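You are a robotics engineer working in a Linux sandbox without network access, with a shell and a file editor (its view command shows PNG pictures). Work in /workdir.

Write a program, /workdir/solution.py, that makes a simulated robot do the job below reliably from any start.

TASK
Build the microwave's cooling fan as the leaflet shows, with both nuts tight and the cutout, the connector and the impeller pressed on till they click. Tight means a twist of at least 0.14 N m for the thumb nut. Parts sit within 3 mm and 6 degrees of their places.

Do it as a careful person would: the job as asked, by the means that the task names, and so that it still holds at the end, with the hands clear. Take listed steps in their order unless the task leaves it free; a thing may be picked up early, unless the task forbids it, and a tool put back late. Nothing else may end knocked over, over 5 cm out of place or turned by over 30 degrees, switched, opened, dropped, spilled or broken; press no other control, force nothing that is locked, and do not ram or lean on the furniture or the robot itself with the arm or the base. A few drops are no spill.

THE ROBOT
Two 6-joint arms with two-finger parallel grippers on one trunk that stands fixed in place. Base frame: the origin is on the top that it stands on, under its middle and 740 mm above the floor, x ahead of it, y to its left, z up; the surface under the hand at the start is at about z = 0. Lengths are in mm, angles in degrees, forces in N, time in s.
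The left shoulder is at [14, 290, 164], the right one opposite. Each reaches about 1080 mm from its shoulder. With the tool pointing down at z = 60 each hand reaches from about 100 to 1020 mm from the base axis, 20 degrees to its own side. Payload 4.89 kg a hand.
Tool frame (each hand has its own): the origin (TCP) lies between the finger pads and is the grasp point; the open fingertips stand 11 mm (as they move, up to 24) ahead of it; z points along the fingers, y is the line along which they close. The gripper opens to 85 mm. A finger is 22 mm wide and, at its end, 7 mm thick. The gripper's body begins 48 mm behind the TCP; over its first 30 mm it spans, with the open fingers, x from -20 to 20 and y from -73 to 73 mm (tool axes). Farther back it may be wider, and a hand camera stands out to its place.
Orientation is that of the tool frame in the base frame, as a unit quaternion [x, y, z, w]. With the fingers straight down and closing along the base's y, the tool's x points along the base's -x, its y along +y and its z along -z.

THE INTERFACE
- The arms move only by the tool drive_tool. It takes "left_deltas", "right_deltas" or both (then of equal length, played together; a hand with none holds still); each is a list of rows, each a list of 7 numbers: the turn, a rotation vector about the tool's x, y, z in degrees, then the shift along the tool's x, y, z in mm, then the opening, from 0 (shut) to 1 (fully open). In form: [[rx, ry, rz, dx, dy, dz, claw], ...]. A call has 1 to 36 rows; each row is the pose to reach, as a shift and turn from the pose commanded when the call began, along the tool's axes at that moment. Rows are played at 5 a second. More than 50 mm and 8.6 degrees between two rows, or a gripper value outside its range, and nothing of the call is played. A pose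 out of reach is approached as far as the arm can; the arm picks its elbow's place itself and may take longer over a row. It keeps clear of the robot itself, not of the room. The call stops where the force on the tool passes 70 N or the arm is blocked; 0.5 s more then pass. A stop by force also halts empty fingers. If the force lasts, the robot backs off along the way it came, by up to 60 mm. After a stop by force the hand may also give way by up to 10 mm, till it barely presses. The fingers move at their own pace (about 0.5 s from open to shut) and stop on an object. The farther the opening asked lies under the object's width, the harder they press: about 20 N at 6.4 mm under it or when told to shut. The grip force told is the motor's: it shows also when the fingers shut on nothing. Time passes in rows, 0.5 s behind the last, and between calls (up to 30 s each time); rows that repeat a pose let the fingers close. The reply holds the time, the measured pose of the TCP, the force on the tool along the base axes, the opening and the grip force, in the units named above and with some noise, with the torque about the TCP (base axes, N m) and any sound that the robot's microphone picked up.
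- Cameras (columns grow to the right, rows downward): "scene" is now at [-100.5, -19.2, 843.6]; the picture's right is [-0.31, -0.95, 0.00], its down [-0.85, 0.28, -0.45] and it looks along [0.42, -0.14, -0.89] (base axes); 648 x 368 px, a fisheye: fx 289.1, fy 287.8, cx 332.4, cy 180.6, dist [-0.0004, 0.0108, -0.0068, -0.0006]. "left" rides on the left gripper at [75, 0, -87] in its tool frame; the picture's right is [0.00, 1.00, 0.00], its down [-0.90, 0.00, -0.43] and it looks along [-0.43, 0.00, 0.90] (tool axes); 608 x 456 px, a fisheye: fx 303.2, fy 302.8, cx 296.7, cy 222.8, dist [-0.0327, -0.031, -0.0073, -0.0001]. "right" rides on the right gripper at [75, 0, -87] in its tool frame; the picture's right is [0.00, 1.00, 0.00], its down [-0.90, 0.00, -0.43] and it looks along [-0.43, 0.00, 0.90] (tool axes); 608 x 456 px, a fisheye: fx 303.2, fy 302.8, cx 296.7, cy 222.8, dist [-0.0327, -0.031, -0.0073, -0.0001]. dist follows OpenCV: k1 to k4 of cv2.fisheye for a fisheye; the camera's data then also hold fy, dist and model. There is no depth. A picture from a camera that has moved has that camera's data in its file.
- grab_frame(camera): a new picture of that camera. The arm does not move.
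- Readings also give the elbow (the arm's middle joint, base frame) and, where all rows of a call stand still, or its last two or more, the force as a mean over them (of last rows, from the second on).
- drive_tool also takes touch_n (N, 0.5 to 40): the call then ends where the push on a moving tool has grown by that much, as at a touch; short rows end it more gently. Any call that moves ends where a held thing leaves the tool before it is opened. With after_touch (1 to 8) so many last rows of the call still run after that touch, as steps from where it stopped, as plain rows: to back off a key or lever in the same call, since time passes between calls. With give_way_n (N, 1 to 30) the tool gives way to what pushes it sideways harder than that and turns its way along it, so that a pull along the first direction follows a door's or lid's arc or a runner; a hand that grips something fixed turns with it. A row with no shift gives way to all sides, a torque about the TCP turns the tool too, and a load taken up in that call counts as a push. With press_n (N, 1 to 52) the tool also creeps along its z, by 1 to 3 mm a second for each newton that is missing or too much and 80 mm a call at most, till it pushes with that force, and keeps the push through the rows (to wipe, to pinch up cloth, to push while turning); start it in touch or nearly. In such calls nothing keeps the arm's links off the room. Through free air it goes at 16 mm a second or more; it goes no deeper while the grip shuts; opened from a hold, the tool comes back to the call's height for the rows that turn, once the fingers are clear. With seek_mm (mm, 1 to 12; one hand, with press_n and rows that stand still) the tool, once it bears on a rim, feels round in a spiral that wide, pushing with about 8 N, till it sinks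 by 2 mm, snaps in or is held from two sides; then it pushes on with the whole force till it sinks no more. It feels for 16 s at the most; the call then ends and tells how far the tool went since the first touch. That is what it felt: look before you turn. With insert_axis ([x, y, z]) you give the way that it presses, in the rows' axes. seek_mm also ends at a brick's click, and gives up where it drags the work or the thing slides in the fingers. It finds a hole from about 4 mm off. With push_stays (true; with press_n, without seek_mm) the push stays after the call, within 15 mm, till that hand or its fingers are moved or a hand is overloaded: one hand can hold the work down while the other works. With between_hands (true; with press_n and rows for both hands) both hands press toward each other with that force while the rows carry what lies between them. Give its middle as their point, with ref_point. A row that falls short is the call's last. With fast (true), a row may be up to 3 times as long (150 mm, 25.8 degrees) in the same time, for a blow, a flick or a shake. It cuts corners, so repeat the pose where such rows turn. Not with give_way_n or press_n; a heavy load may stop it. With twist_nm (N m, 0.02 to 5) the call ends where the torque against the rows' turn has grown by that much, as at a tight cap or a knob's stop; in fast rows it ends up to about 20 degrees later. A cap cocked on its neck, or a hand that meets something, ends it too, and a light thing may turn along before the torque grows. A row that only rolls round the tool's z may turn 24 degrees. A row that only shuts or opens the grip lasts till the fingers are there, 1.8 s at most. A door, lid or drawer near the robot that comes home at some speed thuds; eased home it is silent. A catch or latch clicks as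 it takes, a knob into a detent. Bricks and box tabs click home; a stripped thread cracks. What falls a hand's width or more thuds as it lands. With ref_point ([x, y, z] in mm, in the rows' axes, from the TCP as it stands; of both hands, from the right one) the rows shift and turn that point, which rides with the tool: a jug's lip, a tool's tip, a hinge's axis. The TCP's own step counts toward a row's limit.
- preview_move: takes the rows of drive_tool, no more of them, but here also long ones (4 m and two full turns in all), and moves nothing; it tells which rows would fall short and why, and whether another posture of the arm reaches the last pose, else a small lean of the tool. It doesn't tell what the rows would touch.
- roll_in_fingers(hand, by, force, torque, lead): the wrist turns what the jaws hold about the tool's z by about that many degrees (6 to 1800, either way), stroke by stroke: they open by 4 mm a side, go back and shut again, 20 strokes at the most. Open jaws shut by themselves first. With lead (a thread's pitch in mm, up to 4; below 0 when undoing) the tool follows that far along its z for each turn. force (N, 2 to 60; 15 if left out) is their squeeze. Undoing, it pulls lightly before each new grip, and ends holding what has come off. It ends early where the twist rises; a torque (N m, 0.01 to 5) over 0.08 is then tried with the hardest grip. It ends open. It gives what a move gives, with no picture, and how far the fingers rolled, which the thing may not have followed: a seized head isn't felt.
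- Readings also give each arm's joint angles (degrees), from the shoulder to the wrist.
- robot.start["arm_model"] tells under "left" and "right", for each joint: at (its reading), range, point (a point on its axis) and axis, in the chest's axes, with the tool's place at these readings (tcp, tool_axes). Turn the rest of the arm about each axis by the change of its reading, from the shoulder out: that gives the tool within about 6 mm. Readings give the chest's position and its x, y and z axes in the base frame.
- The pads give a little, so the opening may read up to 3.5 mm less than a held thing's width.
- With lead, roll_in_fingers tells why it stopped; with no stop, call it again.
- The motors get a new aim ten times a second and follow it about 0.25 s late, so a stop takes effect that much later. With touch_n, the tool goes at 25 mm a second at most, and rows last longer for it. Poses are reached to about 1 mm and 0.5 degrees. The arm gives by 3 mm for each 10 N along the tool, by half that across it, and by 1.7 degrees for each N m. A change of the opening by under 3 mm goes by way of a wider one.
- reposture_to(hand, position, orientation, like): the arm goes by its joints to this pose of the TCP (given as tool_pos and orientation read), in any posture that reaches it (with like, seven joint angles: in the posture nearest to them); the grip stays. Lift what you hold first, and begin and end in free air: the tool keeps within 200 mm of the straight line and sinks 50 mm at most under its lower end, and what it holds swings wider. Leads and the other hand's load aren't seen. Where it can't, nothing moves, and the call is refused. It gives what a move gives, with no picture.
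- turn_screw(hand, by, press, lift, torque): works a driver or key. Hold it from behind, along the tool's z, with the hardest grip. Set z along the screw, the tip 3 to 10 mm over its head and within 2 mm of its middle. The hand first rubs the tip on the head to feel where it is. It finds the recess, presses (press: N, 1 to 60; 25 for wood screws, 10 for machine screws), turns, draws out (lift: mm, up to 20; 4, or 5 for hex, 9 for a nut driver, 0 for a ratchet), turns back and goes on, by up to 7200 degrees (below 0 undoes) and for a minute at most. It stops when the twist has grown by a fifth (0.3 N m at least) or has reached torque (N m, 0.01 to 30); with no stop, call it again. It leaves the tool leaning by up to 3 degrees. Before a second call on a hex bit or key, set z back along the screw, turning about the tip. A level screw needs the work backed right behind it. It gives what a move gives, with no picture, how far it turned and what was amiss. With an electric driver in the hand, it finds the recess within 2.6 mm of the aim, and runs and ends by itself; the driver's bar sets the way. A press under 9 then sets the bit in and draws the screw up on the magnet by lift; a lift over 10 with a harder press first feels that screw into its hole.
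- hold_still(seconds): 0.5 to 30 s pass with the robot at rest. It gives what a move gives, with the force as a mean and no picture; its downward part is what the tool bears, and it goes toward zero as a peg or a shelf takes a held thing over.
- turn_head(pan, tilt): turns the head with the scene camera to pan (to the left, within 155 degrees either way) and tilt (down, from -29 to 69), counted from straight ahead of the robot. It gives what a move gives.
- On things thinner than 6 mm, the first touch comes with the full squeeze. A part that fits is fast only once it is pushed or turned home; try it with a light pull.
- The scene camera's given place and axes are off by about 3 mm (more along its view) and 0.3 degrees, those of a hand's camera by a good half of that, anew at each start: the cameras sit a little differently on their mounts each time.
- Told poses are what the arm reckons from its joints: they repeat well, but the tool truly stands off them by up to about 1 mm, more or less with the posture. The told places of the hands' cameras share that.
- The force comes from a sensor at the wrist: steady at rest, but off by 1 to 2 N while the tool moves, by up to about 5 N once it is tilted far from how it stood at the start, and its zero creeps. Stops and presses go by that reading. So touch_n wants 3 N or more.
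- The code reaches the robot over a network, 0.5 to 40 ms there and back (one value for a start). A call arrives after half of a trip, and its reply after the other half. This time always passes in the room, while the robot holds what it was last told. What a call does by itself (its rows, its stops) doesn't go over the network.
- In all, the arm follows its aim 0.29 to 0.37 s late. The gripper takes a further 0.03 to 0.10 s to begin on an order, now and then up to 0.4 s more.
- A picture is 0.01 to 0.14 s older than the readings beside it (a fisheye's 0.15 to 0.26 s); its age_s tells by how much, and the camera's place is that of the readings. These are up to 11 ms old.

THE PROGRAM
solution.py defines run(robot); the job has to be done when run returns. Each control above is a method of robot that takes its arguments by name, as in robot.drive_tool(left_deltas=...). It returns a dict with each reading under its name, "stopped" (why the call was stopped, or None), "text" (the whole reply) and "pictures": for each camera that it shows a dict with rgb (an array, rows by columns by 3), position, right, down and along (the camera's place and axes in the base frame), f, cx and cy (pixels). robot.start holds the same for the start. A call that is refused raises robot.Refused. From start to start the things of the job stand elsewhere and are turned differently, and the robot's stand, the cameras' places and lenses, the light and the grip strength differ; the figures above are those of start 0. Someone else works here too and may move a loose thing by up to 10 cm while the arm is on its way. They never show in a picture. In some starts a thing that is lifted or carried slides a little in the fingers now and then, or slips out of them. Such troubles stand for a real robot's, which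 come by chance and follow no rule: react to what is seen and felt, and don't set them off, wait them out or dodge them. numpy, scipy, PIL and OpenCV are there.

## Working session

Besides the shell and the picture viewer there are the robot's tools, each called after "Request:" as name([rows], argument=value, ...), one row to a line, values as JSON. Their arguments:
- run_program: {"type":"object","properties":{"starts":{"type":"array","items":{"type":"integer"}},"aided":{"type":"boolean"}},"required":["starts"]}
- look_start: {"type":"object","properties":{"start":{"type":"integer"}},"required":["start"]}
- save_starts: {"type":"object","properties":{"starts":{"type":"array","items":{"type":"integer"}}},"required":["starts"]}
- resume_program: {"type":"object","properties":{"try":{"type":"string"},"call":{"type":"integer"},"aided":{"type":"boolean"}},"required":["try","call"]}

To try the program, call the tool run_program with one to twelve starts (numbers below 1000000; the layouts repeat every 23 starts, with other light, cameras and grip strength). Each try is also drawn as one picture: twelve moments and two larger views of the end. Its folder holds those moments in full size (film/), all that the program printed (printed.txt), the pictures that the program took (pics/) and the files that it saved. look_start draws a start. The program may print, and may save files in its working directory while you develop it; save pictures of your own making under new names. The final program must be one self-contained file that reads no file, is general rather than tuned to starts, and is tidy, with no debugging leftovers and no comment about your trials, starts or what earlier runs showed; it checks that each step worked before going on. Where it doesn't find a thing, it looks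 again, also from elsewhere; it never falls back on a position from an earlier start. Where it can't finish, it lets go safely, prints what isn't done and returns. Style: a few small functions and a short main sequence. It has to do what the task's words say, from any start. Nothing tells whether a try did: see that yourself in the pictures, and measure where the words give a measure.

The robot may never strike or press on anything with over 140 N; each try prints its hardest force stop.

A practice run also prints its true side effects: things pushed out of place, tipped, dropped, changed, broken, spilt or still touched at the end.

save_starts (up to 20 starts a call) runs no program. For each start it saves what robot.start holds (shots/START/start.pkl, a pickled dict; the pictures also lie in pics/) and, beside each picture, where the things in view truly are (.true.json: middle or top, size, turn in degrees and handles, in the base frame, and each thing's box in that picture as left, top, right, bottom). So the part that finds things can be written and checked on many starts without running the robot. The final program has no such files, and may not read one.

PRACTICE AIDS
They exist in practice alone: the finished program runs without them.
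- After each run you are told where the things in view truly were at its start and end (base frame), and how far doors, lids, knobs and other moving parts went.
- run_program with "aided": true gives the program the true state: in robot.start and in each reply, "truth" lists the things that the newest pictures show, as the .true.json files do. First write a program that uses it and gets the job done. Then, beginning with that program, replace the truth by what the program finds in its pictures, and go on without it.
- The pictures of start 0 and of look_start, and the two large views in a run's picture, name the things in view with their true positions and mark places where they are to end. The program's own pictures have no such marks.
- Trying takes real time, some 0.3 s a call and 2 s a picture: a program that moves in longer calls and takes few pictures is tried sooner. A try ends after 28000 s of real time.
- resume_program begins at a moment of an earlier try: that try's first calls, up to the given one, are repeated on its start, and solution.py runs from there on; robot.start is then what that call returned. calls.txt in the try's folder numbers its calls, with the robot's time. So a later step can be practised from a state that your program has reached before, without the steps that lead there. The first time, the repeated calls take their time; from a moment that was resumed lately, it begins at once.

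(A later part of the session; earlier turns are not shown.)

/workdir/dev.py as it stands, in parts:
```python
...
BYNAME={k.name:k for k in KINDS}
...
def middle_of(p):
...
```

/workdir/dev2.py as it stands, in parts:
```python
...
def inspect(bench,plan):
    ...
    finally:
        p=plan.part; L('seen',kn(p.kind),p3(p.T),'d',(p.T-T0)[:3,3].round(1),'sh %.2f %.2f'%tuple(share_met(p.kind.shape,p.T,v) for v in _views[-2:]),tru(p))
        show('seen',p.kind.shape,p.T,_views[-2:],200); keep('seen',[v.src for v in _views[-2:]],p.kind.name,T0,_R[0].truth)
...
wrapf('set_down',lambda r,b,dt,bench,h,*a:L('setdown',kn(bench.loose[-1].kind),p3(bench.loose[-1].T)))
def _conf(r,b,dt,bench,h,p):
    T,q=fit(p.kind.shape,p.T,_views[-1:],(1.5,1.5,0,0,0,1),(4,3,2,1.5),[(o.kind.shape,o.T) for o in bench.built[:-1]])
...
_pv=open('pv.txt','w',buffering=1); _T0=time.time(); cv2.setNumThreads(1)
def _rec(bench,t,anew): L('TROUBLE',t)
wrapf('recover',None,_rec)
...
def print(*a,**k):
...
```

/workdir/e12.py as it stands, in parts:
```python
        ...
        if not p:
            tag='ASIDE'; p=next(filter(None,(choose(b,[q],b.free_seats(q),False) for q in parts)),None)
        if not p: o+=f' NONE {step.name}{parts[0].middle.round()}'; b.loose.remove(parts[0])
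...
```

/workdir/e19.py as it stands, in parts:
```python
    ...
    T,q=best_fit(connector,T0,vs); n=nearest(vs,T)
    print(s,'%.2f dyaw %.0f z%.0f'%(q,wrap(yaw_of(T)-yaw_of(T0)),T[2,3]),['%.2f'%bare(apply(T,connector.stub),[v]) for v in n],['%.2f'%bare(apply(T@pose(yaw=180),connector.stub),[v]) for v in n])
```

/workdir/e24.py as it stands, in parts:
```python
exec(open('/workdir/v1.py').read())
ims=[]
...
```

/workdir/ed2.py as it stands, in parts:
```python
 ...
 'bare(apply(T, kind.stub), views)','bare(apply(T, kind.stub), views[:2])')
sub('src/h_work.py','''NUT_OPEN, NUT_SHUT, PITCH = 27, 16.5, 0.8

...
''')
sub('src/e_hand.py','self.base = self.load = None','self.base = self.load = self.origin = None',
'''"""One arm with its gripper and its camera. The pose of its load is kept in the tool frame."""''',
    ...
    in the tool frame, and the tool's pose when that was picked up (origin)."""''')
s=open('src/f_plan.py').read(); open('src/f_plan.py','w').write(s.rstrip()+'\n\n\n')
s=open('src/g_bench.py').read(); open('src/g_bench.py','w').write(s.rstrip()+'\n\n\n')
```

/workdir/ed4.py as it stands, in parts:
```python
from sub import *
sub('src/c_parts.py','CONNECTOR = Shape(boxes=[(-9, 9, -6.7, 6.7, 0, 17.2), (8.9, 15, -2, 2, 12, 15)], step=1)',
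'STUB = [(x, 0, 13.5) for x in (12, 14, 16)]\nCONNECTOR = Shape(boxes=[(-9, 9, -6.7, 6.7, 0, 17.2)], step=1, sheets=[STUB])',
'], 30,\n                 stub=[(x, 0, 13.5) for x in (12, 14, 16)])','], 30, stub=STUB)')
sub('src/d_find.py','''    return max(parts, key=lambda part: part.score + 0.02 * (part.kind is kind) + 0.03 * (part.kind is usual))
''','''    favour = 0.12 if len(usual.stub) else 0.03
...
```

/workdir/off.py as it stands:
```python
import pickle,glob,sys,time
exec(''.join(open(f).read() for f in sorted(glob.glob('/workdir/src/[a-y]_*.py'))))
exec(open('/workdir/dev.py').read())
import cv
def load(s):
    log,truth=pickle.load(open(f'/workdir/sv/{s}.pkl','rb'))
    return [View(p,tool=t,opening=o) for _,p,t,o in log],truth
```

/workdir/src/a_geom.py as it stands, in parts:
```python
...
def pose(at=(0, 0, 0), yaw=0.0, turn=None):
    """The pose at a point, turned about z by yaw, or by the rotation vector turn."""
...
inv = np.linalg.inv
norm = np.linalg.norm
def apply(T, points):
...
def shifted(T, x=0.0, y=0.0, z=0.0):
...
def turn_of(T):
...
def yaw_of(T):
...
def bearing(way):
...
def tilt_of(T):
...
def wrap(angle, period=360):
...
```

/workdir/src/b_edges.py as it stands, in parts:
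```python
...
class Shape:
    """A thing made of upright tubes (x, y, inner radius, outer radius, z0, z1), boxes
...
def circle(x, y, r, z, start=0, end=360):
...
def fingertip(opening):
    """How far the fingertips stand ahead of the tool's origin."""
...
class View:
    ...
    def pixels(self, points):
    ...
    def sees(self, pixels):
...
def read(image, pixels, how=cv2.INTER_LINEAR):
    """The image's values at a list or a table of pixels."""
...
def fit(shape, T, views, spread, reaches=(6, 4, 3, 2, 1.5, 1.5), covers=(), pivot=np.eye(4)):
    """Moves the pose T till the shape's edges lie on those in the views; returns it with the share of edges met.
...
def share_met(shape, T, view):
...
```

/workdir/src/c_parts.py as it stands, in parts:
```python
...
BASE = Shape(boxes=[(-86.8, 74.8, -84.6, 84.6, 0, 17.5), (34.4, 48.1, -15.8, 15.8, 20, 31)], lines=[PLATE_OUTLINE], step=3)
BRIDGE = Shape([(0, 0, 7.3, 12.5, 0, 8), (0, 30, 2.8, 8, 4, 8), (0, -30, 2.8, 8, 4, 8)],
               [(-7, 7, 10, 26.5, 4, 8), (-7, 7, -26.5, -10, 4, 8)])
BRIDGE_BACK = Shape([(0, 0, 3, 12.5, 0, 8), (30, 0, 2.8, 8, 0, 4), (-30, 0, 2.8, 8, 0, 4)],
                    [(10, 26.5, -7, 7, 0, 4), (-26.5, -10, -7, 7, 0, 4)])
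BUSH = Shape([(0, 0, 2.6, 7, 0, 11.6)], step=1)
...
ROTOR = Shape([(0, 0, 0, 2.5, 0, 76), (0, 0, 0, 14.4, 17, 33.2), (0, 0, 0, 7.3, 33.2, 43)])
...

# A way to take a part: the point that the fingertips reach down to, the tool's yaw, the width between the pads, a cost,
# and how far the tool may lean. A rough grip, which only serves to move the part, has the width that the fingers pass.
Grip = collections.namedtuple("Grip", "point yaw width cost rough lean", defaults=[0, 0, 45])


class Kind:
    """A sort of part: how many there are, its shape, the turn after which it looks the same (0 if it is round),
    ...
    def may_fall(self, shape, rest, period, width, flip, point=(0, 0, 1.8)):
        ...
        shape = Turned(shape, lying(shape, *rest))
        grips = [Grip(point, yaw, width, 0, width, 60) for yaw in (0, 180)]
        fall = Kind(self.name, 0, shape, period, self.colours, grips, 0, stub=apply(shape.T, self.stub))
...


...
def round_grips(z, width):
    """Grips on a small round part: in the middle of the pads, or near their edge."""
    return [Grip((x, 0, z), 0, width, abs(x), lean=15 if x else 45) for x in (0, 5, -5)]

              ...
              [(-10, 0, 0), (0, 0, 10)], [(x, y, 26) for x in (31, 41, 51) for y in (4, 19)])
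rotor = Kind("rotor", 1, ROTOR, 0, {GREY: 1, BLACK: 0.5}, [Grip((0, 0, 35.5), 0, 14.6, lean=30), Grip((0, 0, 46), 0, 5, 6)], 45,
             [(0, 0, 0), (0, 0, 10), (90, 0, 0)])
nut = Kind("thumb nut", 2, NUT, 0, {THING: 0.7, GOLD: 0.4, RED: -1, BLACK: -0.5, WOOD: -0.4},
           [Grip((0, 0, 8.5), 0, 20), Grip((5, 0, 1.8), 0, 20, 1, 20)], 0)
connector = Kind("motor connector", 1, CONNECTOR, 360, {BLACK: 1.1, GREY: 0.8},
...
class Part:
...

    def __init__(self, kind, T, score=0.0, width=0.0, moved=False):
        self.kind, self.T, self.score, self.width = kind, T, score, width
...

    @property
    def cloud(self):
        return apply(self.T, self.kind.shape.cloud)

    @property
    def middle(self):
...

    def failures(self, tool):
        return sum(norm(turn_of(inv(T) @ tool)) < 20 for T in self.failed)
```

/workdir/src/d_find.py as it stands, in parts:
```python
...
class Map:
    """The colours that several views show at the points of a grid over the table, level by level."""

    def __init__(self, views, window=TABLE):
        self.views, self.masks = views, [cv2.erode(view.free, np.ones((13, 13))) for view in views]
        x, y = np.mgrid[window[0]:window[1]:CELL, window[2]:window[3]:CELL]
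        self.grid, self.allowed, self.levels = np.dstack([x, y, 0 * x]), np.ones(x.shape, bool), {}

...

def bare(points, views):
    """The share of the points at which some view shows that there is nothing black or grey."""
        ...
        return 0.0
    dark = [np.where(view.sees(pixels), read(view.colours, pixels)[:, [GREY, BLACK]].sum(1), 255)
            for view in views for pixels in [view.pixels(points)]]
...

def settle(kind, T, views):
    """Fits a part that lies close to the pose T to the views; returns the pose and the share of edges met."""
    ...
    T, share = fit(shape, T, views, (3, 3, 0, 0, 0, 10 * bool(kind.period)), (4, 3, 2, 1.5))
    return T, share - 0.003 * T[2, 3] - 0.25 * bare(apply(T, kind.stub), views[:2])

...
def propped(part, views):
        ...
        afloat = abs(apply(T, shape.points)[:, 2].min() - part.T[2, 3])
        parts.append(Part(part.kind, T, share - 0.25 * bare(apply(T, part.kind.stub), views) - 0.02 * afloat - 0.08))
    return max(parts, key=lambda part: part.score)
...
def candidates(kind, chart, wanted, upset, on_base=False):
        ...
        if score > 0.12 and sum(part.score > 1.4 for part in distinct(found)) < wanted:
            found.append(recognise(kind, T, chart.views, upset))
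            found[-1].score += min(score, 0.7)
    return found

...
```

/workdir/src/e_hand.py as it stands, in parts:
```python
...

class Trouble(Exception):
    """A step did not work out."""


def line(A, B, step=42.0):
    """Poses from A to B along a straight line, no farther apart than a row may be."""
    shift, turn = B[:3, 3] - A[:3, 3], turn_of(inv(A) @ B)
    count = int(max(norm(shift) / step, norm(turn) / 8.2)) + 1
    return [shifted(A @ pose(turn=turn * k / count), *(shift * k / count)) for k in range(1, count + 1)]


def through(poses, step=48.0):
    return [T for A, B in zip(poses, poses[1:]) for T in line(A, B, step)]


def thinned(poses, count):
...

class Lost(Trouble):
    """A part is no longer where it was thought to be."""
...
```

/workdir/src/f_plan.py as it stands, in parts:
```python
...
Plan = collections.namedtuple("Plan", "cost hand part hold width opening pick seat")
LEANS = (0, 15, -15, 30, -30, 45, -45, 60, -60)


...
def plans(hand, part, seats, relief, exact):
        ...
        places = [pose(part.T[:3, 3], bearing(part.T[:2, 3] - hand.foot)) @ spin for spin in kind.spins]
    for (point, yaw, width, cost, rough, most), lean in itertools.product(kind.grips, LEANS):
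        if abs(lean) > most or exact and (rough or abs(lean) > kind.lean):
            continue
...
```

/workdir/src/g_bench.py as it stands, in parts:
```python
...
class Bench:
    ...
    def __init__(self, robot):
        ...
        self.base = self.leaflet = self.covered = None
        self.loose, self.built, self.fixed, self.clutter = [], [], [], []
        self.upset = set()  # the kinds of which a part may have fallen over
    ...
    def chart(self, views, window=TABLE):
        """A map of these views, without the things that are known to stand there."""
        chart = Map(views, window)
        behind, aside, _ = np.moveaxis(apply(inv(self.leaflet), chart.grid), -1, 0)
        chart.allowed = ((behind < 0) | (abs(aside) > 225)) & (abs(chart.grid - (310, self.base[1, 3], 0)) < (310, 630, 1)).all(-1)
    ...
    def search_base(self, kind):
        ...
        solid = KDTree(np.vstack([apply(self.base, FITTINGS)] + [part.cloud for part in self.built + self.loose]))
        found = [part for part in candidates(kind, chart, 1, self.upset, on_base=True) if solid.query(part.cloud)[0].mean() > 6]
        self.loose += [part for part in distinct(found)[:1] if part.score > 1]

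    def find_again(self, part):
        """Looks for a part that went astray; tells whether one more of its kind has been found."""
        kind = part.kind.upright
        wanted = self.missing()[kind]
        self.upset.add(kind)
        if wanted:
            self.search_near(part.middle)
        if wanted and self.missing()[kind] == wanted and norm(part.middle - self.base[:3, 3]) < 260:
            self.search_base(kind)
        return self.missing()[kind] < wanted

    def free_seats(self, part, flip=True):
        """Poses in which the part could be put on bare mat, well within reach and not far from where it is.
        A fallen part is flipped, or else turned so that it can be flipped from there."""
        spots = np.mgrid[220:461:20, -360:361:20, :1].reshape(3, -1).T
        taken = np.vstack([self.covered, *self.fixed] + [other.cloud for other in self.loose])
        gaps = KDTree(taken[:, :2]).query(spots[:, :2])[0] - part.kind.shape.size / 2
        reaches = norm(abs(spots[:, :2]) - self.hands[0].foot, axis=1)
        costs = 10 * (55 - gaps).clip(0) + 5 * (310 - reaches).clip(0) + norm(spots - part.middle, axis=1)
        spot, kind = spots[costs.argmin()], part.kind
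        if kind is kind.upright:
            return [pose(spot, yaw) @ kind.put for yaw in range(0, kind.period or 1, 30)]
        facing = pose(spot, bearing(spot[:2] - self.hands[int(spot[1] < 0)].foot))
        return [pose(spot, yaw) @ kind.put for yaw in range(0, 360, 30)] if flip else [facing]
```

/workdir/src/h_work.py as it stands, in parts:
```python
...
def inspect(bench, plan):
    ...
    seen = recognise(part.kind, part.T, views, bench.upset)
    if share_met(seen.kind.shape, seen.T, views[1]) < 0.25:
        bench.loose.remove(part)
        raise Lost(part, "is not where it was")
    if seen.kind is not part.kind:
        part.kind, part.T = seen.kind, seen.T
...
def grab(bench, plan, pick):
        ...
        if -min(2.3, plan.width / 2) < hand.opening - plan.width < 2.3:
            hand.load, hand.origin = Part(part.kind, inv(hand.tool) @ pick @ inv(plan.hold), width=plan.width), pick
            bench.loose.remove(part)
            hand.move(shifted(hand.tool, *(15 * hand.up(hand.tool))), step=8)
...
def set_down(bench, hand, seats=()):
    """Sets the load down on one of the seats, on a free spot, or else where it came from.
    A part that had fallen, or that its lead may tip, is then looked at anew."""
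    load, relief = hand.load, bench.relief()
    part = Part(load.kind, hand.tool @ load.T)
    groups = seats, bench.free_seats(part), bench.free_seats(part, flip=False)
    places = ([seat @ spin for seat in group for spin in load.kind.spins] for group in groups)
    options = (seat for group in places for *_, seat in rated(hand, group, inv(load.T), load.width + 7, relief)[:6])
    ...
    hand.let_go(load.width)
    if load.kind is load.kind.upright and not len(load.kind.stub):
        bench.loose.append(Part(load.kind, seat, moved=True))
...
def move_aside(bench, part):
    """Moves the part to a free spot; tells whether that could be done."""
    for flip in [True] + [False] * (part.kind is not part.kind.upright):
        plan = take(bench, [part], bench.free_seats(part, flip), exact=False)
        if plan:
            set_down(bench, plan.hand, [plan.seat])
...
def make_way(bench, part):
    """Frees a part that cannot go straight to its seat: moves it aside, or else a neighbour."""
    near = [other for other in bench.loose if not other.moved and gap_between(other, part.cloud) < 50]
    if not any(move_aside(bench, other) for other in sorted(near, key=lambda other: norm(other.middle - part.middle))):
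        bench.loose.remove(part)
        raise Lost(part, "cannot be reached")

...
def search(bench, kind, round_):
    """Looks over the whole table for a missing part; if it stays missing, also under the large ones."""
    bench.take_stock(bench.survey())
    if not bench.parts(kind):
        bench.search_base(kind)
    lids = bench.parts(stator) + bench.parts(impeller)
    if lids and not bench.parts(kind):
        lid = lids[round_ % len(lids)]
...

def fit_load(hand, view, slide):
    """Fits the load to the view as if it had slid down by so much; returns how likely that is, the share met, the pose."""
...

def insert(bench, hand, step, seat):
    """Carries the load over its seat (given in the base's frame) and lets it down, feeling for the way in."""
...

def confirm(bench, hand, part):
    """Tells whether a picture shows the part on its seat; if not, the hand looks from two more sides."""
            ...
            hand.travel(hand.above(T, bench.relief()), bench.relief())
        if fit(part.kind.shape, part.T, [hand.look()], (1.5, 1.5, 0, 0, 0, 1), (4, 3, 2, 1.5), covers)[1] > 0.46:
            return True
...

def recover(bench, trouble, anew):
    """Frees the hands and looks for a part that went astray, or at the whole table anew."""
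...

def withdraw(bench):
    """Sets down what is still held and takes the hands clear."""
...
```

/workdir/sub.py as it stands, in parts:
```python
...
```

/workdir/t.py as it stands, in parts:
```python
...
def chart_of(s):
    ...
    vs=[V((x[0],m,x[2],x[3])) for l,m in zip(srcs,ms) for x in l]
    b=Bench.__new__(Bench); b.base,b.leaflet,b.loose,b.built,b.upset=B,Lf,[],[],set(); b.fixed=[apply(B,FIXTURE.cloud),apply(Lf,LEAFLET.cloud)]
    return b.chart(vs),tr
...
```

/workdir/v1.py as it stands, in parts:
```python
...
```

```bash
cd /workdir && cat > e25.py <<'E'
exec(open('/workdir/v1.py').read())
cv2.setNumThreads(1)
class H: pass
def fit_load2(hand, view, slide, turn):
    load = hand.load
    pivot = inv(load.T) @ pose((0, 0, fingertip(hand.opening) - 4))
    start = shifted(hand.tool @ load.T @ pivot @ pose(turn=turn) @ inv(pivot), z=-slide)
    T, share = fit(load.kind.shape, start, [view], (1.5, 1, 1.5, 3, 4, 4 * bool(load.kind.period)), (9, 6, 4, 3, 2, 1.5, 1.5), pivot=pivot)
    return share, T
TURNS=[(0,t,0) for t in range(-48,49,12)]+[(8,0,0),(-8,0,0)]
for f in sorted(glob.glob('runs/028_start*/kept/*_held.pkl')+glob.glob('runs/030_start*/kept/*_held.pkl')):
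    src,name,LT,B,built,tr=pickle.load(open(f,'rb')); k=BYNAME[name]
    h=H(); h.tool,h.opening=src[2],src[3]; h.load=Part(k,LT,width=h.opening); v=V(src)
    m,share,T=max((fit_load(h,v,s) for s in range(0,11,2)),key=lambda e:e[0])
    if share>0.5: continue
    t0=time.time(); s2,T2=max((fit_load2(h,v,s,t) for s in (0,5) for t in TURNS),key=lambda e:e[0])
    t=min([t for t in tr if t['name']==name] or [dict(centre=(0,0,0),tilt=-1)],key=lambda t:norm(np.array(t['centre'])-T[:3,3]))
    print(f[5:-9].replace('/kept',''),name.split()[-1],'%.2f %.2f'%(share,s2),'tilt %.0f %.0f true'%(tilt_of(T),tilt_of(T2)),t['tilt'],(t['centre']-middle_of(Part(k,T))).round(1),(t['centre']-middle_of(Part(k,T2))).round(1),'%.1fs'%(time.time()-t0),flush=True)
E
OMP_NUM_THREADS=1 timeout 550 python3 e25.py 2>&1| head -70
```

```text
028_start16/0195 rotor 0.44 0.67 tilt 0 2 true 1 [-0.8  1.9  0.7] [-0.7  1.9  0.8] 0.4s
028_start35/0201 rotor 0.46 0.49 tilt 0 1 true 1 [ 0.5 -0.7 -0.4] [ 0.5 -0.4 -0.6] 0.4s
028_start48/0542 impeller 0.27 0.80 tilt 1 27 true 27 [ 5.9 -3.9  1.9] [ 0.9  0.7 -0.6] 0.5s
028_start54/0185 rotor 0.47 0.72 tilt 0 3 true 2 [-0.7 -0.2 -0.3] [-0.5 -0.4 -1.1] 0.4s
030_start11/0099 bridge 0.34 0.39 tilt 1 3 true 31 [0.5 3.3 2. ] [0.4 2.9 2. ] 0.6s
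030_start11/0107 bridge 0.22 0.30 tilt 6 44 true 56 [-0.1 11.7  5.3] [-0.7 10.9 10.5] 0.6s
030_start11/0115 bridge 0.25 0.33 tilt 1 36 true 48 [ 1.2 11.8  8.7] [ 1.7 12.1  8.2] 0.6s
030_start11/0280 stator 0.35 0.45 tilt 1 3 true 1 [ 0.7  0.2 -0. ] [-1.1  0.4 -2. ] 0.8s
030_start11/0288 stator 0.32 0.42 tilt 2 7 true 8 [ 0.9 -0.1 -0.1] [0.3 0.5 1.6] 0.8s
030_start11/0296 stator 0.39 0.37 tilt 1 1 true 0 [-4.2  1.   1.2] [-3.8  1.   0.6] 0.7s
030_start11/0714 shroud 0.32 0.83 tilt 1 10 true 9 [ 18.4  -4.2 -11.8] [ 8.1 -5.2  0.8] 0.6s
030_start11/0722 shroud 0.39 0.64 tilt 0 3 true 3 [ 7.6 -6.3 -1. ] [ 8.7 -4.3 -0. ] 0.6s
030_start20/0236 spacer 0.48 0.60 tilt 0 38 true 1 [ 0.1 -1.5  0.6] [ 0.5 -2.9  2.7] 0.2s
030_start20/0313 bush 0.48 0.57 tilt 0 2 true 0 [-0.6 -0.8  0.5] [-0.8 -0.5  0.8] 0.2s
030_start21/0526 shroud 0.50 0.72 tilt 1 4 true 4 [-3.5  0.5  1.8] [ 0.1 -2.1  0.6] 0.6s
030_start24/0250 stator 0.19 0.47 tilt 1 34 true 54 [ 16.3  -0.3 -22.4] [  9.1  -1.1 -16. ] 0.5s
030_start24/0258 stator 0.23 0.55 tilt 1 44 true 40 [ 12.9   0.1 -22.4] [ 17.9   0.  -14.6] 0.5s
030_start24/0266 stator 0.24 0.49 tilt 1 45 true 49 [ 15.    0.1 -22.7] [  7.1  -0.6 -21. ] 0.5s
030_start27/0237 spacer 0.48 0.55 tilt 1 2 true 1 [ 0.2 -1.7  0.1] [-0.  -1.9  0.2] 0.2s
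030_start27/0245 spacer 0.47 0.59 tilt 1 3 true 1 [ 0.  -2.2  0.9] [-0.1 -2.1  0.8] 0.1s
030_start27/0847 spacer 0.50 0.65 tilt 0 3 true 1 [-1.1 -1.4  0.4] [-0.7 -1.5  0.6] 0.1s
030_start30/0081 bridge 0.40 0.42 tilt 0 1 true 0 [ 1.  -0.5 -0.3] [ 1.4 -1.1  0.4] 0.5s
030_start30/0104 bush 0.50 0.55 tilt 0 4 true 1 [ 0.7 -0.9 -0.2] [ 1.2 -1.5  0.2] 0.2s
030_start30/0245 rotor 0.29 0.62 tilt 0 35 true 6 [  0.2   2.4 -33.7] [ -0.2   3.5 -33.8] 0.3s
030_start30/0253 rotor 0.34 0.48 tilt 0 12 true 9 [ -2.3   4.9 -32. ] [ -2.    4.7 -26.6] 0.2s
030_start30/0261 rotor 0.38 0.47 tilt 0 17 true 9 [ -3.6   4.5 -31.4] [ -4.8   5.1 -26.4] 0.2s
030_start35/0149 spacer 0.49 0.67 tilt 0 30 true 0 [ 0.6 -0.7  0.8] [ 0.4 -0.8  5.1] 0.1s
030_start35/0197 rotor 0.41 0.49 tilt 0 2 true 2 [-0.1 -0.6 -0.1] [-0.2 -0.8  0.2] 0.3s
```

```bash
cd /workdir && cp -r src src_030 && python3 - <<'E'
from sub import *
sub('src/c_parts.py',
'''               [(-7, 7, 10, 26.5, 4, 8), (-7, 7, -26.5, -10, 4, 8)])
BRIDGE_BACK = Shape([(0, 0, 3, 12.5, 0, 8), (30, 0, 2.8, 8, 0, 4), (-30, 0, 2.8, 8, 0, 4)],
                    [(10, 26.5, -7, 7, 0, 4), (-26.5, -10, -7, 7, 0, 4)])''',
'''               [(-7, 7, 10, 26.5, 4, 8), (-7, 7, -26.5, -10, 4, 8)], [circle(0, 0, 7.3, 8)])
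BRIDGE_BACK = Shape([(0, 0, 3, 12.5, 0, 8), (30, 0, 2.8, 8, 4, 8), (-30, 0, 2.8, 8, 4, 8)],
                    [(10, 26.5, -7, 7, 4, 8), (-26.5, -10, -7, 7, 4, 8)])''',
'''# A way to take a part: the point that the fingertips reach down to, the tool's yaw, the width between the pads, a cost,
# and how far the tool may lean. A rough grip, which only serves to move the part, has the width that the fingers pass.
Grip = collections.namedtuple("Grip", "point yaw width cost rough lean", defaults=[0, 0, 45])
''','''def up_to(lean):
    return sorted(range(-lean, lean + 1, 15), key=abs)


# A way to take a part: the point that the fingertips reach down to, the tool's yaw, the width between the pads, a cost,
# and how the tool may lean. A rough grip, which only serves to move the part, has the width that the fingers pass.
Grip = collections.namedtuple("Grip", "point yaw width cost rough leans", defaults=[0, 0, up_to(45)])
''',
'Grip(point, yaw, width, 0, width, 60)','Grip(point, yaw, width, 0, width, up_to(60))',
'lean=15 if x else 45)','leans=up_to(15 if x else 45))',
'''rotor = Kind("rotor", 1, ROTOR, 0, {GREY: 1, BLACK: 0.5}, [Grip((0, 0, 35.5), 0, 14.6, lean=30), Grip((0, 0, 46), 0, 5, 6)], 45,
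             [(0, 0, 0), (0, 0, 10), (90, 0, 0)])''',
'''rotor = Kind("rotor", 1, ROTOR, 0, {GREY: 1, BLACK: 0.5},
             [Grip((0, 0, 35.5), 0, 14.6, leans=up_to(30)), Grip((0, 0, 46), 0, 5, 6), Grip((-6, 0, 14), 0, 28.8, 0, 28.8, [90])], 45,
             [(0, 0, 0), (0, 0, 10), (90, 0, 0)])''',
'def __init__(self, kind, T, score=0.0, width=0.0, moved=False):','def __init__(self, kind, T, score=np.inf, width=0.0, moved=False):',
'''    def failures(self, tool):''','''    @property
    def doubtful(self):
        return self.score < 1.3

    def failures(self, tool):''')
sub('src/f_plan.py','LEANS = (0, 15, -15, 30, -30, 45, -45, 60, -60)\n','',
'''    for (point, yaw, width, cost, rough, most), lean in itertools.product(kind.grips, LEANS):
        if abs(lean) > most or exact and (rough or abs(lean) > kind.lean):''',
'''    for (point, yaw, width, cost, rough, _), lean in [(grip, lean) for grip in kind.grips for lean in grip.leans]:
        if exact and (rough or abs(lean) > kind.lean):''')
sub('src/d_find.py',
'''    """The colours that several views show at the points of a grid over the table, level by level."""

    def __init__(self, views, window=TABLE):
''','''    """The colours that several views show at the points of a grid over the table, level by level.
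    Decoys are places at which something has been mistaken for a part."""

    def __init__(self, views, window=TABLE, decoys=()):
        self.decoys = decoys
''',
'share - 0.003 * T[2, 3]','share - 0.003 * min(T[2, 3], LEVELS[-1])',
'''            found.append(recognise(kind, T, chart.views, upset))
            found[-1].score += min(score, 0.7)
''','''            part = recognise(kind, T, chart.views, upset)
            part.score += min(score, 0.7) - 0.2 * any(norm(part.middle - decoy) < 30 for decoy in chart.decoys)
            found.append(part)
''')
sub('src/g_bench.py',
'self.loose, self.built, self.fixed, self.clutter = [], [], [], []','self.loose, self.built, self.fixed, self.clutter, self.decoys = [], [], [], [], []',
'chart = Map(views, window)\n','chart = Map(views, window, self.decoys)\n',
'''        found = [part for part in candidates(kind, chart, 1, self.upset, on_base=True) if solid.query(part.cloud)[0].mean() > 6]
        self.loose += [part for part in distinct(found)[:1] if part.score > 1]
''','''        found = [part for part in candidates(kind, chart, 1, self.upset, on_base=True)
                 if part.score > 1 and part.middle[2] > LEVELS[-1] and solid.query(part.cloud)[0].mean() > 6]
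        self.loose += distinct(found)[:1]
        if self.missing()[kind] < 0:
            self.loose.remove(min(self.parts(kind), key=lambda part: part.score))
''')
cut('src/g_bench.py','    def find_again(self, part):',None,'''    def find_again(self, part):
        """Looks for a part that may have fallen; tells whether one more of its kind has been found."""
        kind, known = part.kind.upright, list(self.loose)
        wanted = self.missing()[kind]
        self.upset.add(kind)
        if wanted:
            self.search_near(part.middle)
            unsure = all(other.doubtful for other in self.parts(kind) if other not in known)
            if unsure and norm(part.middle - self.base[:3, 3]) < 260:
                self.search_base(kind)
        return self.missing()[kind] < wanted

    def free_seats(self, part):
        """Sets of poses in which the part could be put on bare mat, well within reach and not far from where it is:
        upright, or if it has fallen and cannot be righted at once, turned so that it can be from there."""
        spots = np.mgrid[220:461:20, -360:361:20, :1].reshape(3, -1).T
        taken = np.vstack([self.covered, *self.fixed] + [other.cloud for other in self.loose])
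        gaps = KDTree(taken[:, :2]).query(spots[:, :2])[0] - part.kind.shape.size / 2
        reaches = norm(abs(spots[:, :2]) - self.hands[0].foot, axis=1)
        costs = 10 * (55 - gaps).clip(0) + 5 * (310 - reaches).clip(0) + norm(spots - part.middle, axis=1)
        spot, kind = spots[costs.argmin()], part.kind
        if kind is kind.upright and tilt_of(part.T) < 45:
            return [[pose(spot, yaw) @ kind.put for yaw in range(0, kind.period or 1, 30)]]
        facing = pose(spot, bearing(spot[:2] - self.hands[int(spot[1] < 0)].foot))
        yaws = range(0, kind.period or 1, 30) if kind is kind.upright else range(0, 360, 30)
        return [[pose(spot, yaw) @ kind.put for yaw in yaws], [facing @ kind.rests[-1]]]


''')
sub('src/e_hand.py','''class Trouble(Exception):
    """A step did not work out."""
''','''class Trouble(Exception):
    """A step did not work out."""


class Lost(Trouble):
    """A part is no longer where it was thought to be."""

    def __init__(self, part, what):
        super().__init__(f"a {part.kind.name} {what}")
        self.part = part


class Moved(Lost):
    """A part has gone from its place without having been touched."""
''')
s=open('src/e_hand.py').read(); i=s.rindex('class Lost(Trouble)'); open('src/e_hand.py','w').write(s[:i])
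sub('src/h_work.py',
'''    if share_met(seen.kind.shape, seen.T, views[1]) < 0.25:
        bench.loose.remove(part)
        raise Lost(part, "is not where it was")
''','''    far, near = (share_met(seen.kind.shape, seen.T, view) for view in views)
    if near < 0.25 or part.doubtful and max(far, near) < 0.48 and part.T[2, 3] < LEVELS[-1]:
        bench.loose.remove(part)
        bench.decoys += [part.middle] * part.doubtful
        raise Moved(part, "is not where it was")
''',
'''            hand.load, hand.origin = Part(part.kind, inv(hand.tool) @ pick @ inv(plan.hold), width=plan.width), pick
''','''            off = pose((inv(hand.tool) @ pick)[:3, 3] * (1, 0, 1))
            hand.load, hand.origin = Part(part.kind, off @ inv(plan.hold), width=plan.width), pick
''',
'''    """Sets the load down on one of the seats, on a free spot, or else where it came from.
    A part that had fallen, or that its lead may tip, is then looked at anew."""
    load, relief = hand.load, bench.relief()
    part = Part(load.kind, hand.tool @ load.T)
    groups = seats, bench.free_seats(part), bench.free_seats(part, flip=False)
''','''    """Sets the load down on one of the seats, on a free spot, or else where it came from, as is best for a part on a lead.
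    A part that had fallen, or that its lead may tip, is then looked at anew."""
    load, relief = hand.load, bench.relief()
    groups = seats, [hand.origin @ load.T] * (load.kind is connector), *bench.free_seats(Part(load.kind, hand.tool @ load.T))
''',
'''    if load.kind is load.kind.upright and not len(load.kind.stub):''','''    if load.kind is load.kind.upright and load.kind is not connector:''',
'''    for flip in [True] + [False] * (part.kind is not part.kind.upright):
        plan = take(bench, [part], bench.free_seats(part, flip), exact=False)
''','''    for seats in bench.free_seats(part):
        plan = take(bench, [part], seats, exact=False)
''',
'''    near = [other for other in bench.loose if not other.moved and gap_between(other, part.cloud) < 50]
    if not any(move_aside(bench, other) for other in sorted(near, key=lambda other: norm(other.middle - part.middle))):
''','''    near = [other for other in bench.loose if not other.moved and gap_between(other, part.cloud) < 50]
    near.sort(key=lambda other: (other.kind is connector and other is not part, norm(other.middle - part.middle)))
    if not any(move_aside(bench, other) for other in near):
''',
'''    bench.take_stock(bench.survey())
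    if not bench.parts(kind):
        bench.search_base(kind)
''','''    bench.take_stock(bench.survey())
    if not bench.parts(kind):
        bench.upset.add(kind)
        bench.search_base(kind)
''')
cut('src/h_work.py','def fit_load(hand, view, slide):','def insert(','''def fit_load(hand, view, slide, turn=None):
    """Fits the load to the view as if it had slid down by so much, and perhaps turned between the fingertips;
    returns how likely that is, the share of edges met, and the pose."""
    shape, spin = hand.load.kind.shape, bool(hand.load.kind.period)
    pivot = inv(hand.load.T) @ pose((0, 0, fingertip(hand.opening) - 4))
    start = shifted(hand.tool @ hand.load.T @ pivot @ pose(turn=turn) @ inv(pivot), z=-slide)
    if turn:
        T, share = fit(shape, start, [view], (1.5, 1, 1.5, 3, 4, 4 * spin), (9, 6, 4, 3, 2, 1.5, 1.5), pivot=pivot)
        return share - 0.1 - 0.002 * norm(turn), share, T
    T, share = fit(shape, start, [view], (1.5, 1, 0.1, 0.5, 1, 2 * spin), pivot=pivot)
    sideways = (inv(start @ pivot) @ T @ pivot)[0, 3]
    return share - 0.04 * sideways ** 2 - 0.12 * bool(slide), share, T


def sight(bench, hand):
    """Measures the load and the base in one picture."""
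    view, load, before = hand.look(), hand.load, hand.tool @ hand.load.T
    slides = range(0, 11 if hand.opening > 0.6 * load.width else 37, 2)
    fits = [fit_load(hand, view, slide) for slide in slides]
    if load.kind.shape.size > 60 and max(fits, key=lambda entry: entry[0])[1] < 0.52:
        turns = [(0, tilt, 0) for tilt in range(-48, 49, 12)] + [(8, 0, 0), (-8, 0, 0)]
        fits += [fit_load(hand, view, slide, turn) for slide in (0, 5) for turn in turns]
    _, share, T = max(fits, key=lambda entry: entry[0])
    if share > 0.3:
        load.T = inv(hand.tool) @ T
        if tilt_of(inv(before) @ T) > 12:
            raise Trouble(f"the {load.kind.name} has turned in the fingers")
    covers = [(part.kind.shape, part.T) for part in bench.built + [Part(load.kind, T)] if part.kind.large]
    return fit(BASE, hand.base, [view], (1, 1, 0, 0, 0, 0.3), (3, 2, 1.5), covers)[0]


''')
sub('src/h_work.py','def confirm(bench, hand, part):','def confirm(bench, hand, part, least=0.46):',
'covers)[1] > 0.46:','covers)[1] > least:')
cut('src/h_work.py','def recover(bench, trouble, anew):','def withdraw','''def landed(bench, step, part):
    """Looks whether a dropped part has come down on its seat; tells whether the step is thereby done."""
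    seats = [bench.base @ pose(step.seat) @ spin for spin in step.kind.spins]
    seated = Part(step.kind, min(seats, key=lambda seat: norm(turn_of(inv(seat) @ part.T))))
    if part.kind is not step.kind or norm((seated.T - part.T)[:2, 3]) > 25:
        return False
    hand = min(bench.hands, key=lambda hand: norm(hand.tool[:2, 3] - seated.T[:2, 3]))
    if step.fasten:
        seated.T = shifted(seated.T, z=step.entry / 2)
    found = confirm(bench, hand, seated, least=0.55 if step.kind is bush else 0.46)
    (bench.loose if step.fasten else bench.built).extend([seated] * found)
    return found and not step.fasten


def recover(bench, step, trouble, count):
    """Frees the hands and looks for a part that went astray; tells whether the step is thereby done."""
    print(f"{trouble}; trying again")
    for hand in bench.hands:
        if hand.load:
            set_down(bench, hand)
    if count > 2 or not isinstance(trouble, Moved):
        bench.upset.add(step.kind)
    if count % 4 == 0:
        bench.take_stock(bench.survey())
    if isinstance(trouble, Moved):
        bench.search_near(trouble.part.middle)
    elif isinstance(trouble, Lost) and not bench.find_again(trouble.part):
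        return landed(bench, step, trouble.part)
    return False


def assemble(bench, step):
    trouble, count = None, 0
    for round_ in range(14):
        try:
            if trouble and recover(bench, step, trouble, count):
                return
            trouble = None
            if attempt(bench, step, round_):
                return
        except Trouble as new:
            trouble, count = new, count + 1
    raise trouble or Trouble(f"no {step.kind.name} could be taken")


''')
sub('dev2.py','def _rec(bench,t,anew)','def _rec(bench,step,t,n)','def _conf(r,b,dt,bench,h,p):','def _conf(r,b,dt,bench,h,p,least=0):')
sub('e12.py','choose(b,[q],b.free_seats(q),False)','choose(b,[q],b.free_seats(q)[0],False)')
sub('e9.py',"b.base,b.leaflet,b.loose,b.built,b.upset=B,Lf,[],[],set()","b.base,b.leaflet,b.loose,b.built,b.upset,b.decoys=B,Lf,[],[],set(),[]")
E
tail -5 src/e_hand.py | cat -A | tail -4; ./mk.sh dev.py dev2.py; grep -n "^def best_fit" -A14 src/d_find.py | head -3
(OMP_NUM_THREADS=1 python3 e9.py 0 5 11 20 48 > v/e9a.txt 2>&1 &) ; OMP_NUM_THREADS=1 python3 e9.py 2 8 16 21 35 2>&1 | cut -c1-260 | head; sleep 20; cut -c1-260 v/e9a.txt | head
```

```text
        self.load = None$
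        self.drive(line(self.tool, shifted(self.tool, z=20), 7))$
$
$
116:def best_fit(kind, T, views):
117-    """Finds a part within some mm of the pose T, however it is turned; returns the pose and the share of edges met."""
118-    views, shape = nearest(views, T), kind.shape
2 16  | low 1.35 rej [('bush', [254.0, -107.0], 1.22), ('rotor', [357.0, 347.0], 0.92)] 39s 289 MB
8 16  | low 1.26 rej [('nut', [165.0, 18.0], 1.13), ('bush', [89.0, -313.0], 1.09)] 63s 289 MB
16 16  | low 1.16 rej [('bush', [129.0, -300.0], 1.17), ('nut', [385.0, 177.0], 1.08)] 58s 289 MB
21 16  off motor connector[  1.34   1.68 178.57   0.     0.  ] | low 1.34 rej [('bush', [205.0, 169.0], 1.25), ('connector', [142.0, 95.0], 0.83)] 70s 292 MB
35 16  off fan shroud[ 0.97 13.22  0.55  1.6   0.  ] | low 0.97 rej [('bush', [151.0, -231.0], 1.2), ('bush', [406.0, -285.0], 1.13)] 53s 292 MB
0 16  off motor connector[  1.45   1.1  177.72   0.     0.  ] | low 1.36 rej [('bush', [193.0, -267.0], 1.22), ('bush', [299.0, -210.0], 1.17)] 26s 290 MB
5 16  off motor connector[  1.52   0.53 179.59   0.     0.  ] | low 1.37 rej [('bush', [265.0, -413.0], 1.19), ('cutout', [373.0, -323.0], 1.02)] 22s 290 MB
11 16  | low 1.20 rej [('bush', [174.0, -324.0], 1.23), ('shroud', [391.0, -759.0], 0.63)] 54s 290 MB
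20 16  MISS nylon spacer[383.0, -170.0, 6.0][stator 1.10][stator 1.09] | low 1.34 rej [('stator', [387.0, -145.0], 1.24), ('stator', [386.0, -145.0], 1.24)] 82s 290 MB
48 16  off motor connector[  1.48   0.88 179.24   0.     0.  ] | low 1.21 rej [('rotor', [380.0, 342.0], 0.75), ('shroud', [256.0, -217.0], 0.74)] 92s 291 MB
```

```bash
cd /workdir && cat > e26.py <<'E'
exec(open('/workdir/v1.py').read())
cv2.setNumThreads(1)
for f in sorted(glob.glob('runs/02[78]_start*/kept/*_seen.pkl')+glob.glob('runs/03*_start*/kept/*_seen.pkl')):
    x=pickle.load(open(f,'rb'))
    if len(x)!=4 or x[1]!='motor connector': continue
    srcs,name,T0,tr=x; t=[t for t in tr if t['name']==name]
    if not t or t[0]['tilt']>20 or norm(t[0]['centre'][:2]-T0[:2,3])>12: continue
    t=t[0]; vs=[V(s) for s in srcs]; T,sh=best_fit(connector,T0,vs); nv=nearest(vs,T)
    T2,s2=settle(connector,T@pose(yaw=180),nv)
    print(f[5:-9].replace('/kept',''),t['tilt'],'dyaw %.0f'%wrap(t['yaw']+90-yaw_of(T)),'%.2f %.2f'%(sh,s2),'bare %.2f %.2f'%(bare(apply(T,connector.stub),nv),bare(apply(T2,connector.stub),nv)),flush=True)
E
OMP_NUM_THREADS=1 timeout 550 python3 e26.py 2>&1| head -40
```

```text
027_start11/0536 0 dyaw 0 0.83 0.83 bare 0.00 0.00
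027_start12/0473 0 dyaw -179 0.62 0.62 bare 0.00 0.00
027_start13/0509 0 dyaw 0 0.67 0.66 bare 0.00 0.00
027_start14/0446 0 dyaw 1 0.58 0.58 bare 0.00 0.00
027_start15/0499 0 dyaw 0 0.70 0.69 bare 0.00 0.00
027_start23/0494 0 dyaw 1 0.75 0.75 bare 0.00 0.00
027_start25/0430 0 dyaw -2 0.78 0.78 bare 0.00 0.00
027_start26/0430 0 dyaw 0 0.73 0.73 bare 0.00 0.00
027_start33/0560 0 dyaw 0 0.73 0.71 bare 0.00 0.00
028_start16/0426 0 dyaw 180 0.74 0.74 bare 0.00 0.00
028_start17/0410 0 dyaw -179 0.67 0.67 bare 0.00 0.00
028_start18/0424 0 dyaw 180 0.67 0.67 bare 0.00 0.00
028_start19/0426 0 dyaw -2 0.71 0.70 bare 0.00 0.00
028_start21/0501 0 dyaw -0 0.69 0.68 bare 0.00 0.00
028_start48/0454 0 dyaw -4 0.67 0.67 bare 0.00 0.00
028_start54/0400 0 dyaw 1 0.66 0.66 bare 0.00 0.00
028_start56/0443 0 dyaw 1 0.76 0.75 bare 0.00 0.00
030_start11/0608 0 dyaw -179 0.81 0.79 bare 0.00 0.00
030_start13/0506 0 dyaw 180 0.66 0.66 bare 0.00 0.00
030_start20/0458 0 dyaw -179 0.68 0.68 bare 0.00 0.00
030_start20/0486 17 dyaw -1 0.39 0.39 bare 0.00 0.00
030_start21/0440 0 dyaw 180 0.71 0.70 bare 0.00 0.00
030_start28/0586 0 dyaw -180 0.64 0.63 bare 0.00 0.00
030_start35/0469 0 dyaw -0 0.66 0.66 bare 0.00 0.00
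```

```bash
cd /workdir && python3 - <<'E'
from sub import *
sub('src/d_find.py','[:, [GREY, BLACK]].sum(1), 255)','[:, [GREY, BLACK]].sum(1, float), 255)')
E
OMP_NUM_THREADS=1 timeout 550 python3 e26.py 2>&1| head -40
```

```text
027_start11/0536 0 dyaw 0 0.83 0.58 bare 0.00 1.00
027_start12/0473 0 dyaw 1 0.61 0.38 bare 0.00 1.00
027_start13/0509 0 dyaw 0 0.67 0.41 bare 0.00 1.00
027_start14/0446 0 dyaw 1 0.58 0.33 bare 0.00 1.00
027_start15/0499 0 dyaw 0 0.70 0.44 bare 0.00 1.00
027_start23/0494 0 dyaw 1 0.75 0.50 bare 0.00 1.00
027_start25/0430 0 dyaw -2 0.78 0.53 bare 0.00 1.00
027_start26/0430 0 dyaw 0 0.73 0.48 bare 0.00 1.00
027_start33/0560 0 dyaw 0 0.73 0.46 bare 0.00 1.00
028_start16/0426 0 dyaw -0 0.74 0.49 bare 0.00 1.00
028_start17/0410 0 dyaw 1 0.66 0.42 bare 0.00 1.00
028_start18/0424 0 dyaw -1 0.67 0.41 bare 0.00 1.00
028_start19/0426 0 dyaw -2 0.71 0.45 bare 0.00 1.00
028_start21/0501 0 dyaw -0 0.69 0.43 bare 0.00 1.00
028_start48/0454 0 dyaw -4 0.67 0.42 bare 0.00 1.00
028_start54/0400 0 dyaw 1 0.66 0.41 bare 0.00 1.00
028_start56/0443 0 dyaw 1 0.76 0.50 bare 0.00 1.00
030_start11/0608 0 dyaw 1 0.80 0.54 bare 0.00 1.00
030_start13/0506 0 dyaw -0 0.66 0.41 bare 0.00 1.00
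030_start20/0458 0 dyaw 0 0.68 0.43 bare 0.00 1.00
030_start20/0486 17 dyaw 0 0.38 0.13 bare 0.00 1.00
030_start21/0440 0 dyaw -0 0.70 0.47 bare 0.00 1.00
030_start28/0586 0 dyaw -180 0.64 0.63 bare 0.00 0.00
030_start35/0469 0 dyaw -0 0.66 0.41 bare 0.00 1.00
```

```bash
cd /workdir && cat > e27.py <<'E'
exec(open('/workdir/v1.py').read())
ims=[]
for r,n in (('030_start28',586),('030_start13',506),('028_start48',454)):
    srcs,name,T0,tr=ld(r,f'{n:04d}_seen.pkl')[0]; vs=[V(s) for s in srcs]; T,sh=best_fit(connector,T0,vs); row=[]
    for v,s in zip(vs,srcs):
        c=v.pixels(T[None,:3,3])[0]; k=3; M=np.array([[k,0,225-c[0]*k],[0,k,200-c[1]*k]])
        im=cv2.warpAffine(s[0]['rgb'],M,(450,400),flags=cv2.INTER_CUBIC)
        for TT,col in ((T,(0,255,255)),(T@pose(yaw=180),(255,0,255))):
            px=v.pixels(apply(TT,connector.stub)); print(r,v.sees(px),read(v.colours,px)[:,[GREY,BLACK]].sum(1))
            for p in px: cv2.circle(im,tuple((p*k+M[:,2]).astype(int).tolist()),2,col,-1)
        row.append(im)
    ims.append(np.vstack(row))
cv2.imwrite('v/w.png',np.hstack(ims)[:,:,::-1])
E
python3 e27.py | head -12
```

```text
030_start28 [ True  True  True] [250 214 239]
030_start28 [ True  True  True] [254 254 254]
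030_start28 [ True  True  True] [255 255 255]
030_start28 [ True  True  True] [255 255 255]
030_start13 [ True  True  True] [255 255 255]
030_start13 [ True  True  True] [0 0 0]
030_start13 [ True  True  True] [254 254 255]
030_start13 [ True  True  True] [192  63  13]
028_start48 [ True  True  True] [254 254 254]
028_start48 [ True  True  True] [0 0 0]
028_start48 [ True  True  True] [254 254 243]
028_start48 [ True  True  True] [139  44   0]
```

View /workdir/v/w.png

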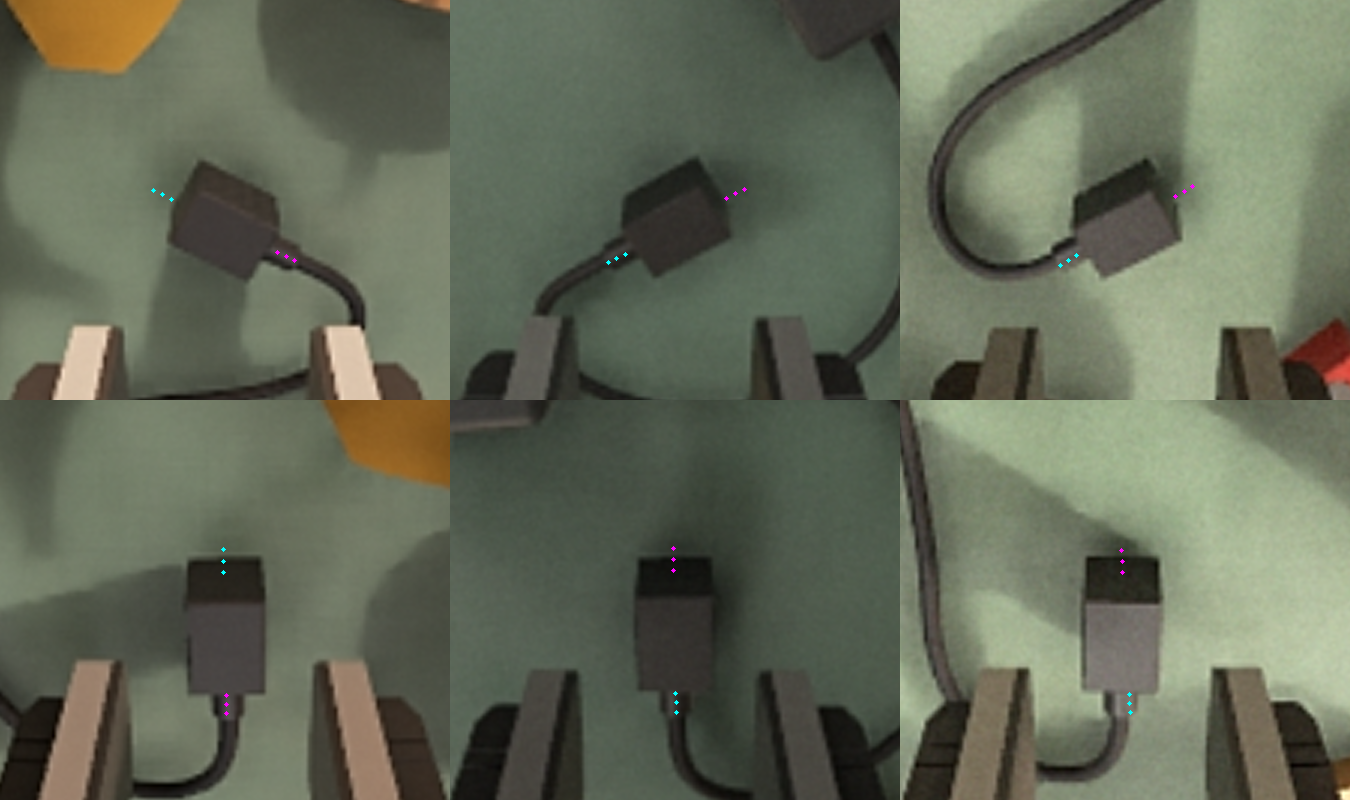

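```bash
cd /workdir && python3 - <<'E'
from sub import *
cut('src/d_find.py','def bare(points, views):','def settle(','''def bare(kind, T, views):
    """The share of the points on the stub of a lead at which some view shows a greener or lighter shade than the part's."""
    if not len(kind.stub):
        return 0.0
    points, signs = np.vstack([apply(T, kind.shape.middle) + (0, 0, 7), apply(T, kind.stub)]), []
    for view in views:
        pixels = view.pixels(points)
        shades = np.log(read(view.image, pixels) + 8)
        red, green, blue = (shades[1:] - shades[0]).T
        signs += [sign * view.sees(pixels[1:]) for sign in (ramp(2 * green - red - blue, 0.1, 0.25), ramp(green, 0.6, 0.9))]
    return np.max(signs, 0).mean()


''')
sub('src/d_find.py','bare(apply(T, kind.stub), views[:2])','bare(kind, T, views[:2])','bare(apply(T, part.kind.stub), views)','bare(part.kind, T, views)')
sub('e26.py','bare(apply(T,connector.stub),nv),bare(apply(T2,connector.stub),nv)','bare(connector,T,nv),bare(connector,T2,nv)')
E
OMP_NUM_THREADS=1 timeout 550 python3 e26.py 2>&1| head -40; cat e21.py | head -20
```

```text
027_start11/0536 0 dyaw 0 0.83 0.59 bare 0.00 0.94
027_start12/0473 0 dyaw 1 0.61 0.39 bare 0.00 0.97
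027_start13/0509 0 dyaw 0 0.67 0.41 bare 0.00 0.97
027_start14/0446 0 dyaw 1 0.58 0.34 bare 0.00 0.98
027_start15/0499 0 dyaw 0 0.70 0.45 bare 0.00 0.94
027_start23/0494 0 dyaw 1 0.75 0.50 bare 0.00 1.00
027_start25/0430 0 dyaw -2 0.78 0.53 bare 0.00 1.00
027_start26/0430 0 dyaw 0 0.73 0.48 bare 0.00 1.00
027_start33/0560 0 dyaw 0 0.73 0.48 bare 0.00 0.93
028_start16/0426 0 dyaw -0 0.74 0.49 bare 0.00 1.00
028_start17/0410 0 dyaw 1 0.66 0.42 bare 0.00 1.00
028_start18/0424 0 dyaw -1 0.67 0.41 bare 0.00 0.98
028_start19/0426 0 dyaw -2 0.71 0.48 bare 0.00 0.89
028_start21/0501 0 dyaw -0 0.68 0.43 bare 0.03 1.00
028_start48/0454 0 dyaw -4 0.67 0.42 bare 0.00 1.00
028_start54/0400 0 dyaw 1 0.66 0.41 bare 0.00 1.00
028_start56/0443 0 dyaw 1 0.76 0.54 bare 0.00 0.84
030_start11/0608 0 dyaw 1 0.80 0.54 bare 0.00 1.00
030_start13/0506 0 dyaw -0 0.66 0.41 bare 0.00 1.00
030_start20/0458 0 dyaw 0 0.68 0.43 bare 0.00 1.00
030_start20/0486 17 dyaw 0 0.38 0.13 bare 0.00 1.00
030_start21/0440 0 dyaw -0 0.70 0.47 bare 0.00 1.00
030_start28/0586 0 dyaw 0 0.64 0.39 bare 0.00 1.00
030_start35/0469 0 dyaw -0 0.66 0.42 bare 0.00 0.94
exec(open('v1.py').read())
cv2.setNumThreads(1)
for f in sorted(glob.glob('runs/030_start20/kept/*seen.pkl')+glob.glob('runs/027_start11/kept/*seen.pkl')+glob.glob('runs/030_start[13]?/kept/*seen.pkl')):
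    src,name,T0,truth=pickle.load(open(f,'rb'))
    if name!=connector.name: continue
    c=[t for t in truth if t['name']==name]
    views=[V(s) for s in src]; t0=time.time()
    T0=pose(T0[:3,3]*(1,1,0),yaw_of(T0))
    p=recognise(connector,T0,views,{connector}); k=p.kind; S=p.T@(k.shape.T if k is not connector else np.eye(4))
    print(f[5:16],f[-13:-9],(connector.falls.index(k) if k is not connector else '-'),'%.2f'%p.score,'lean %.0f tilt %.0f'%(tilt_of(p.T),tilt_of(S)),c and (c[0]['tilt'],(c[0]['centre']-apply(S,(0,0,8.6))).round(1)),'%.0fs'%(time.time()-t0))
```

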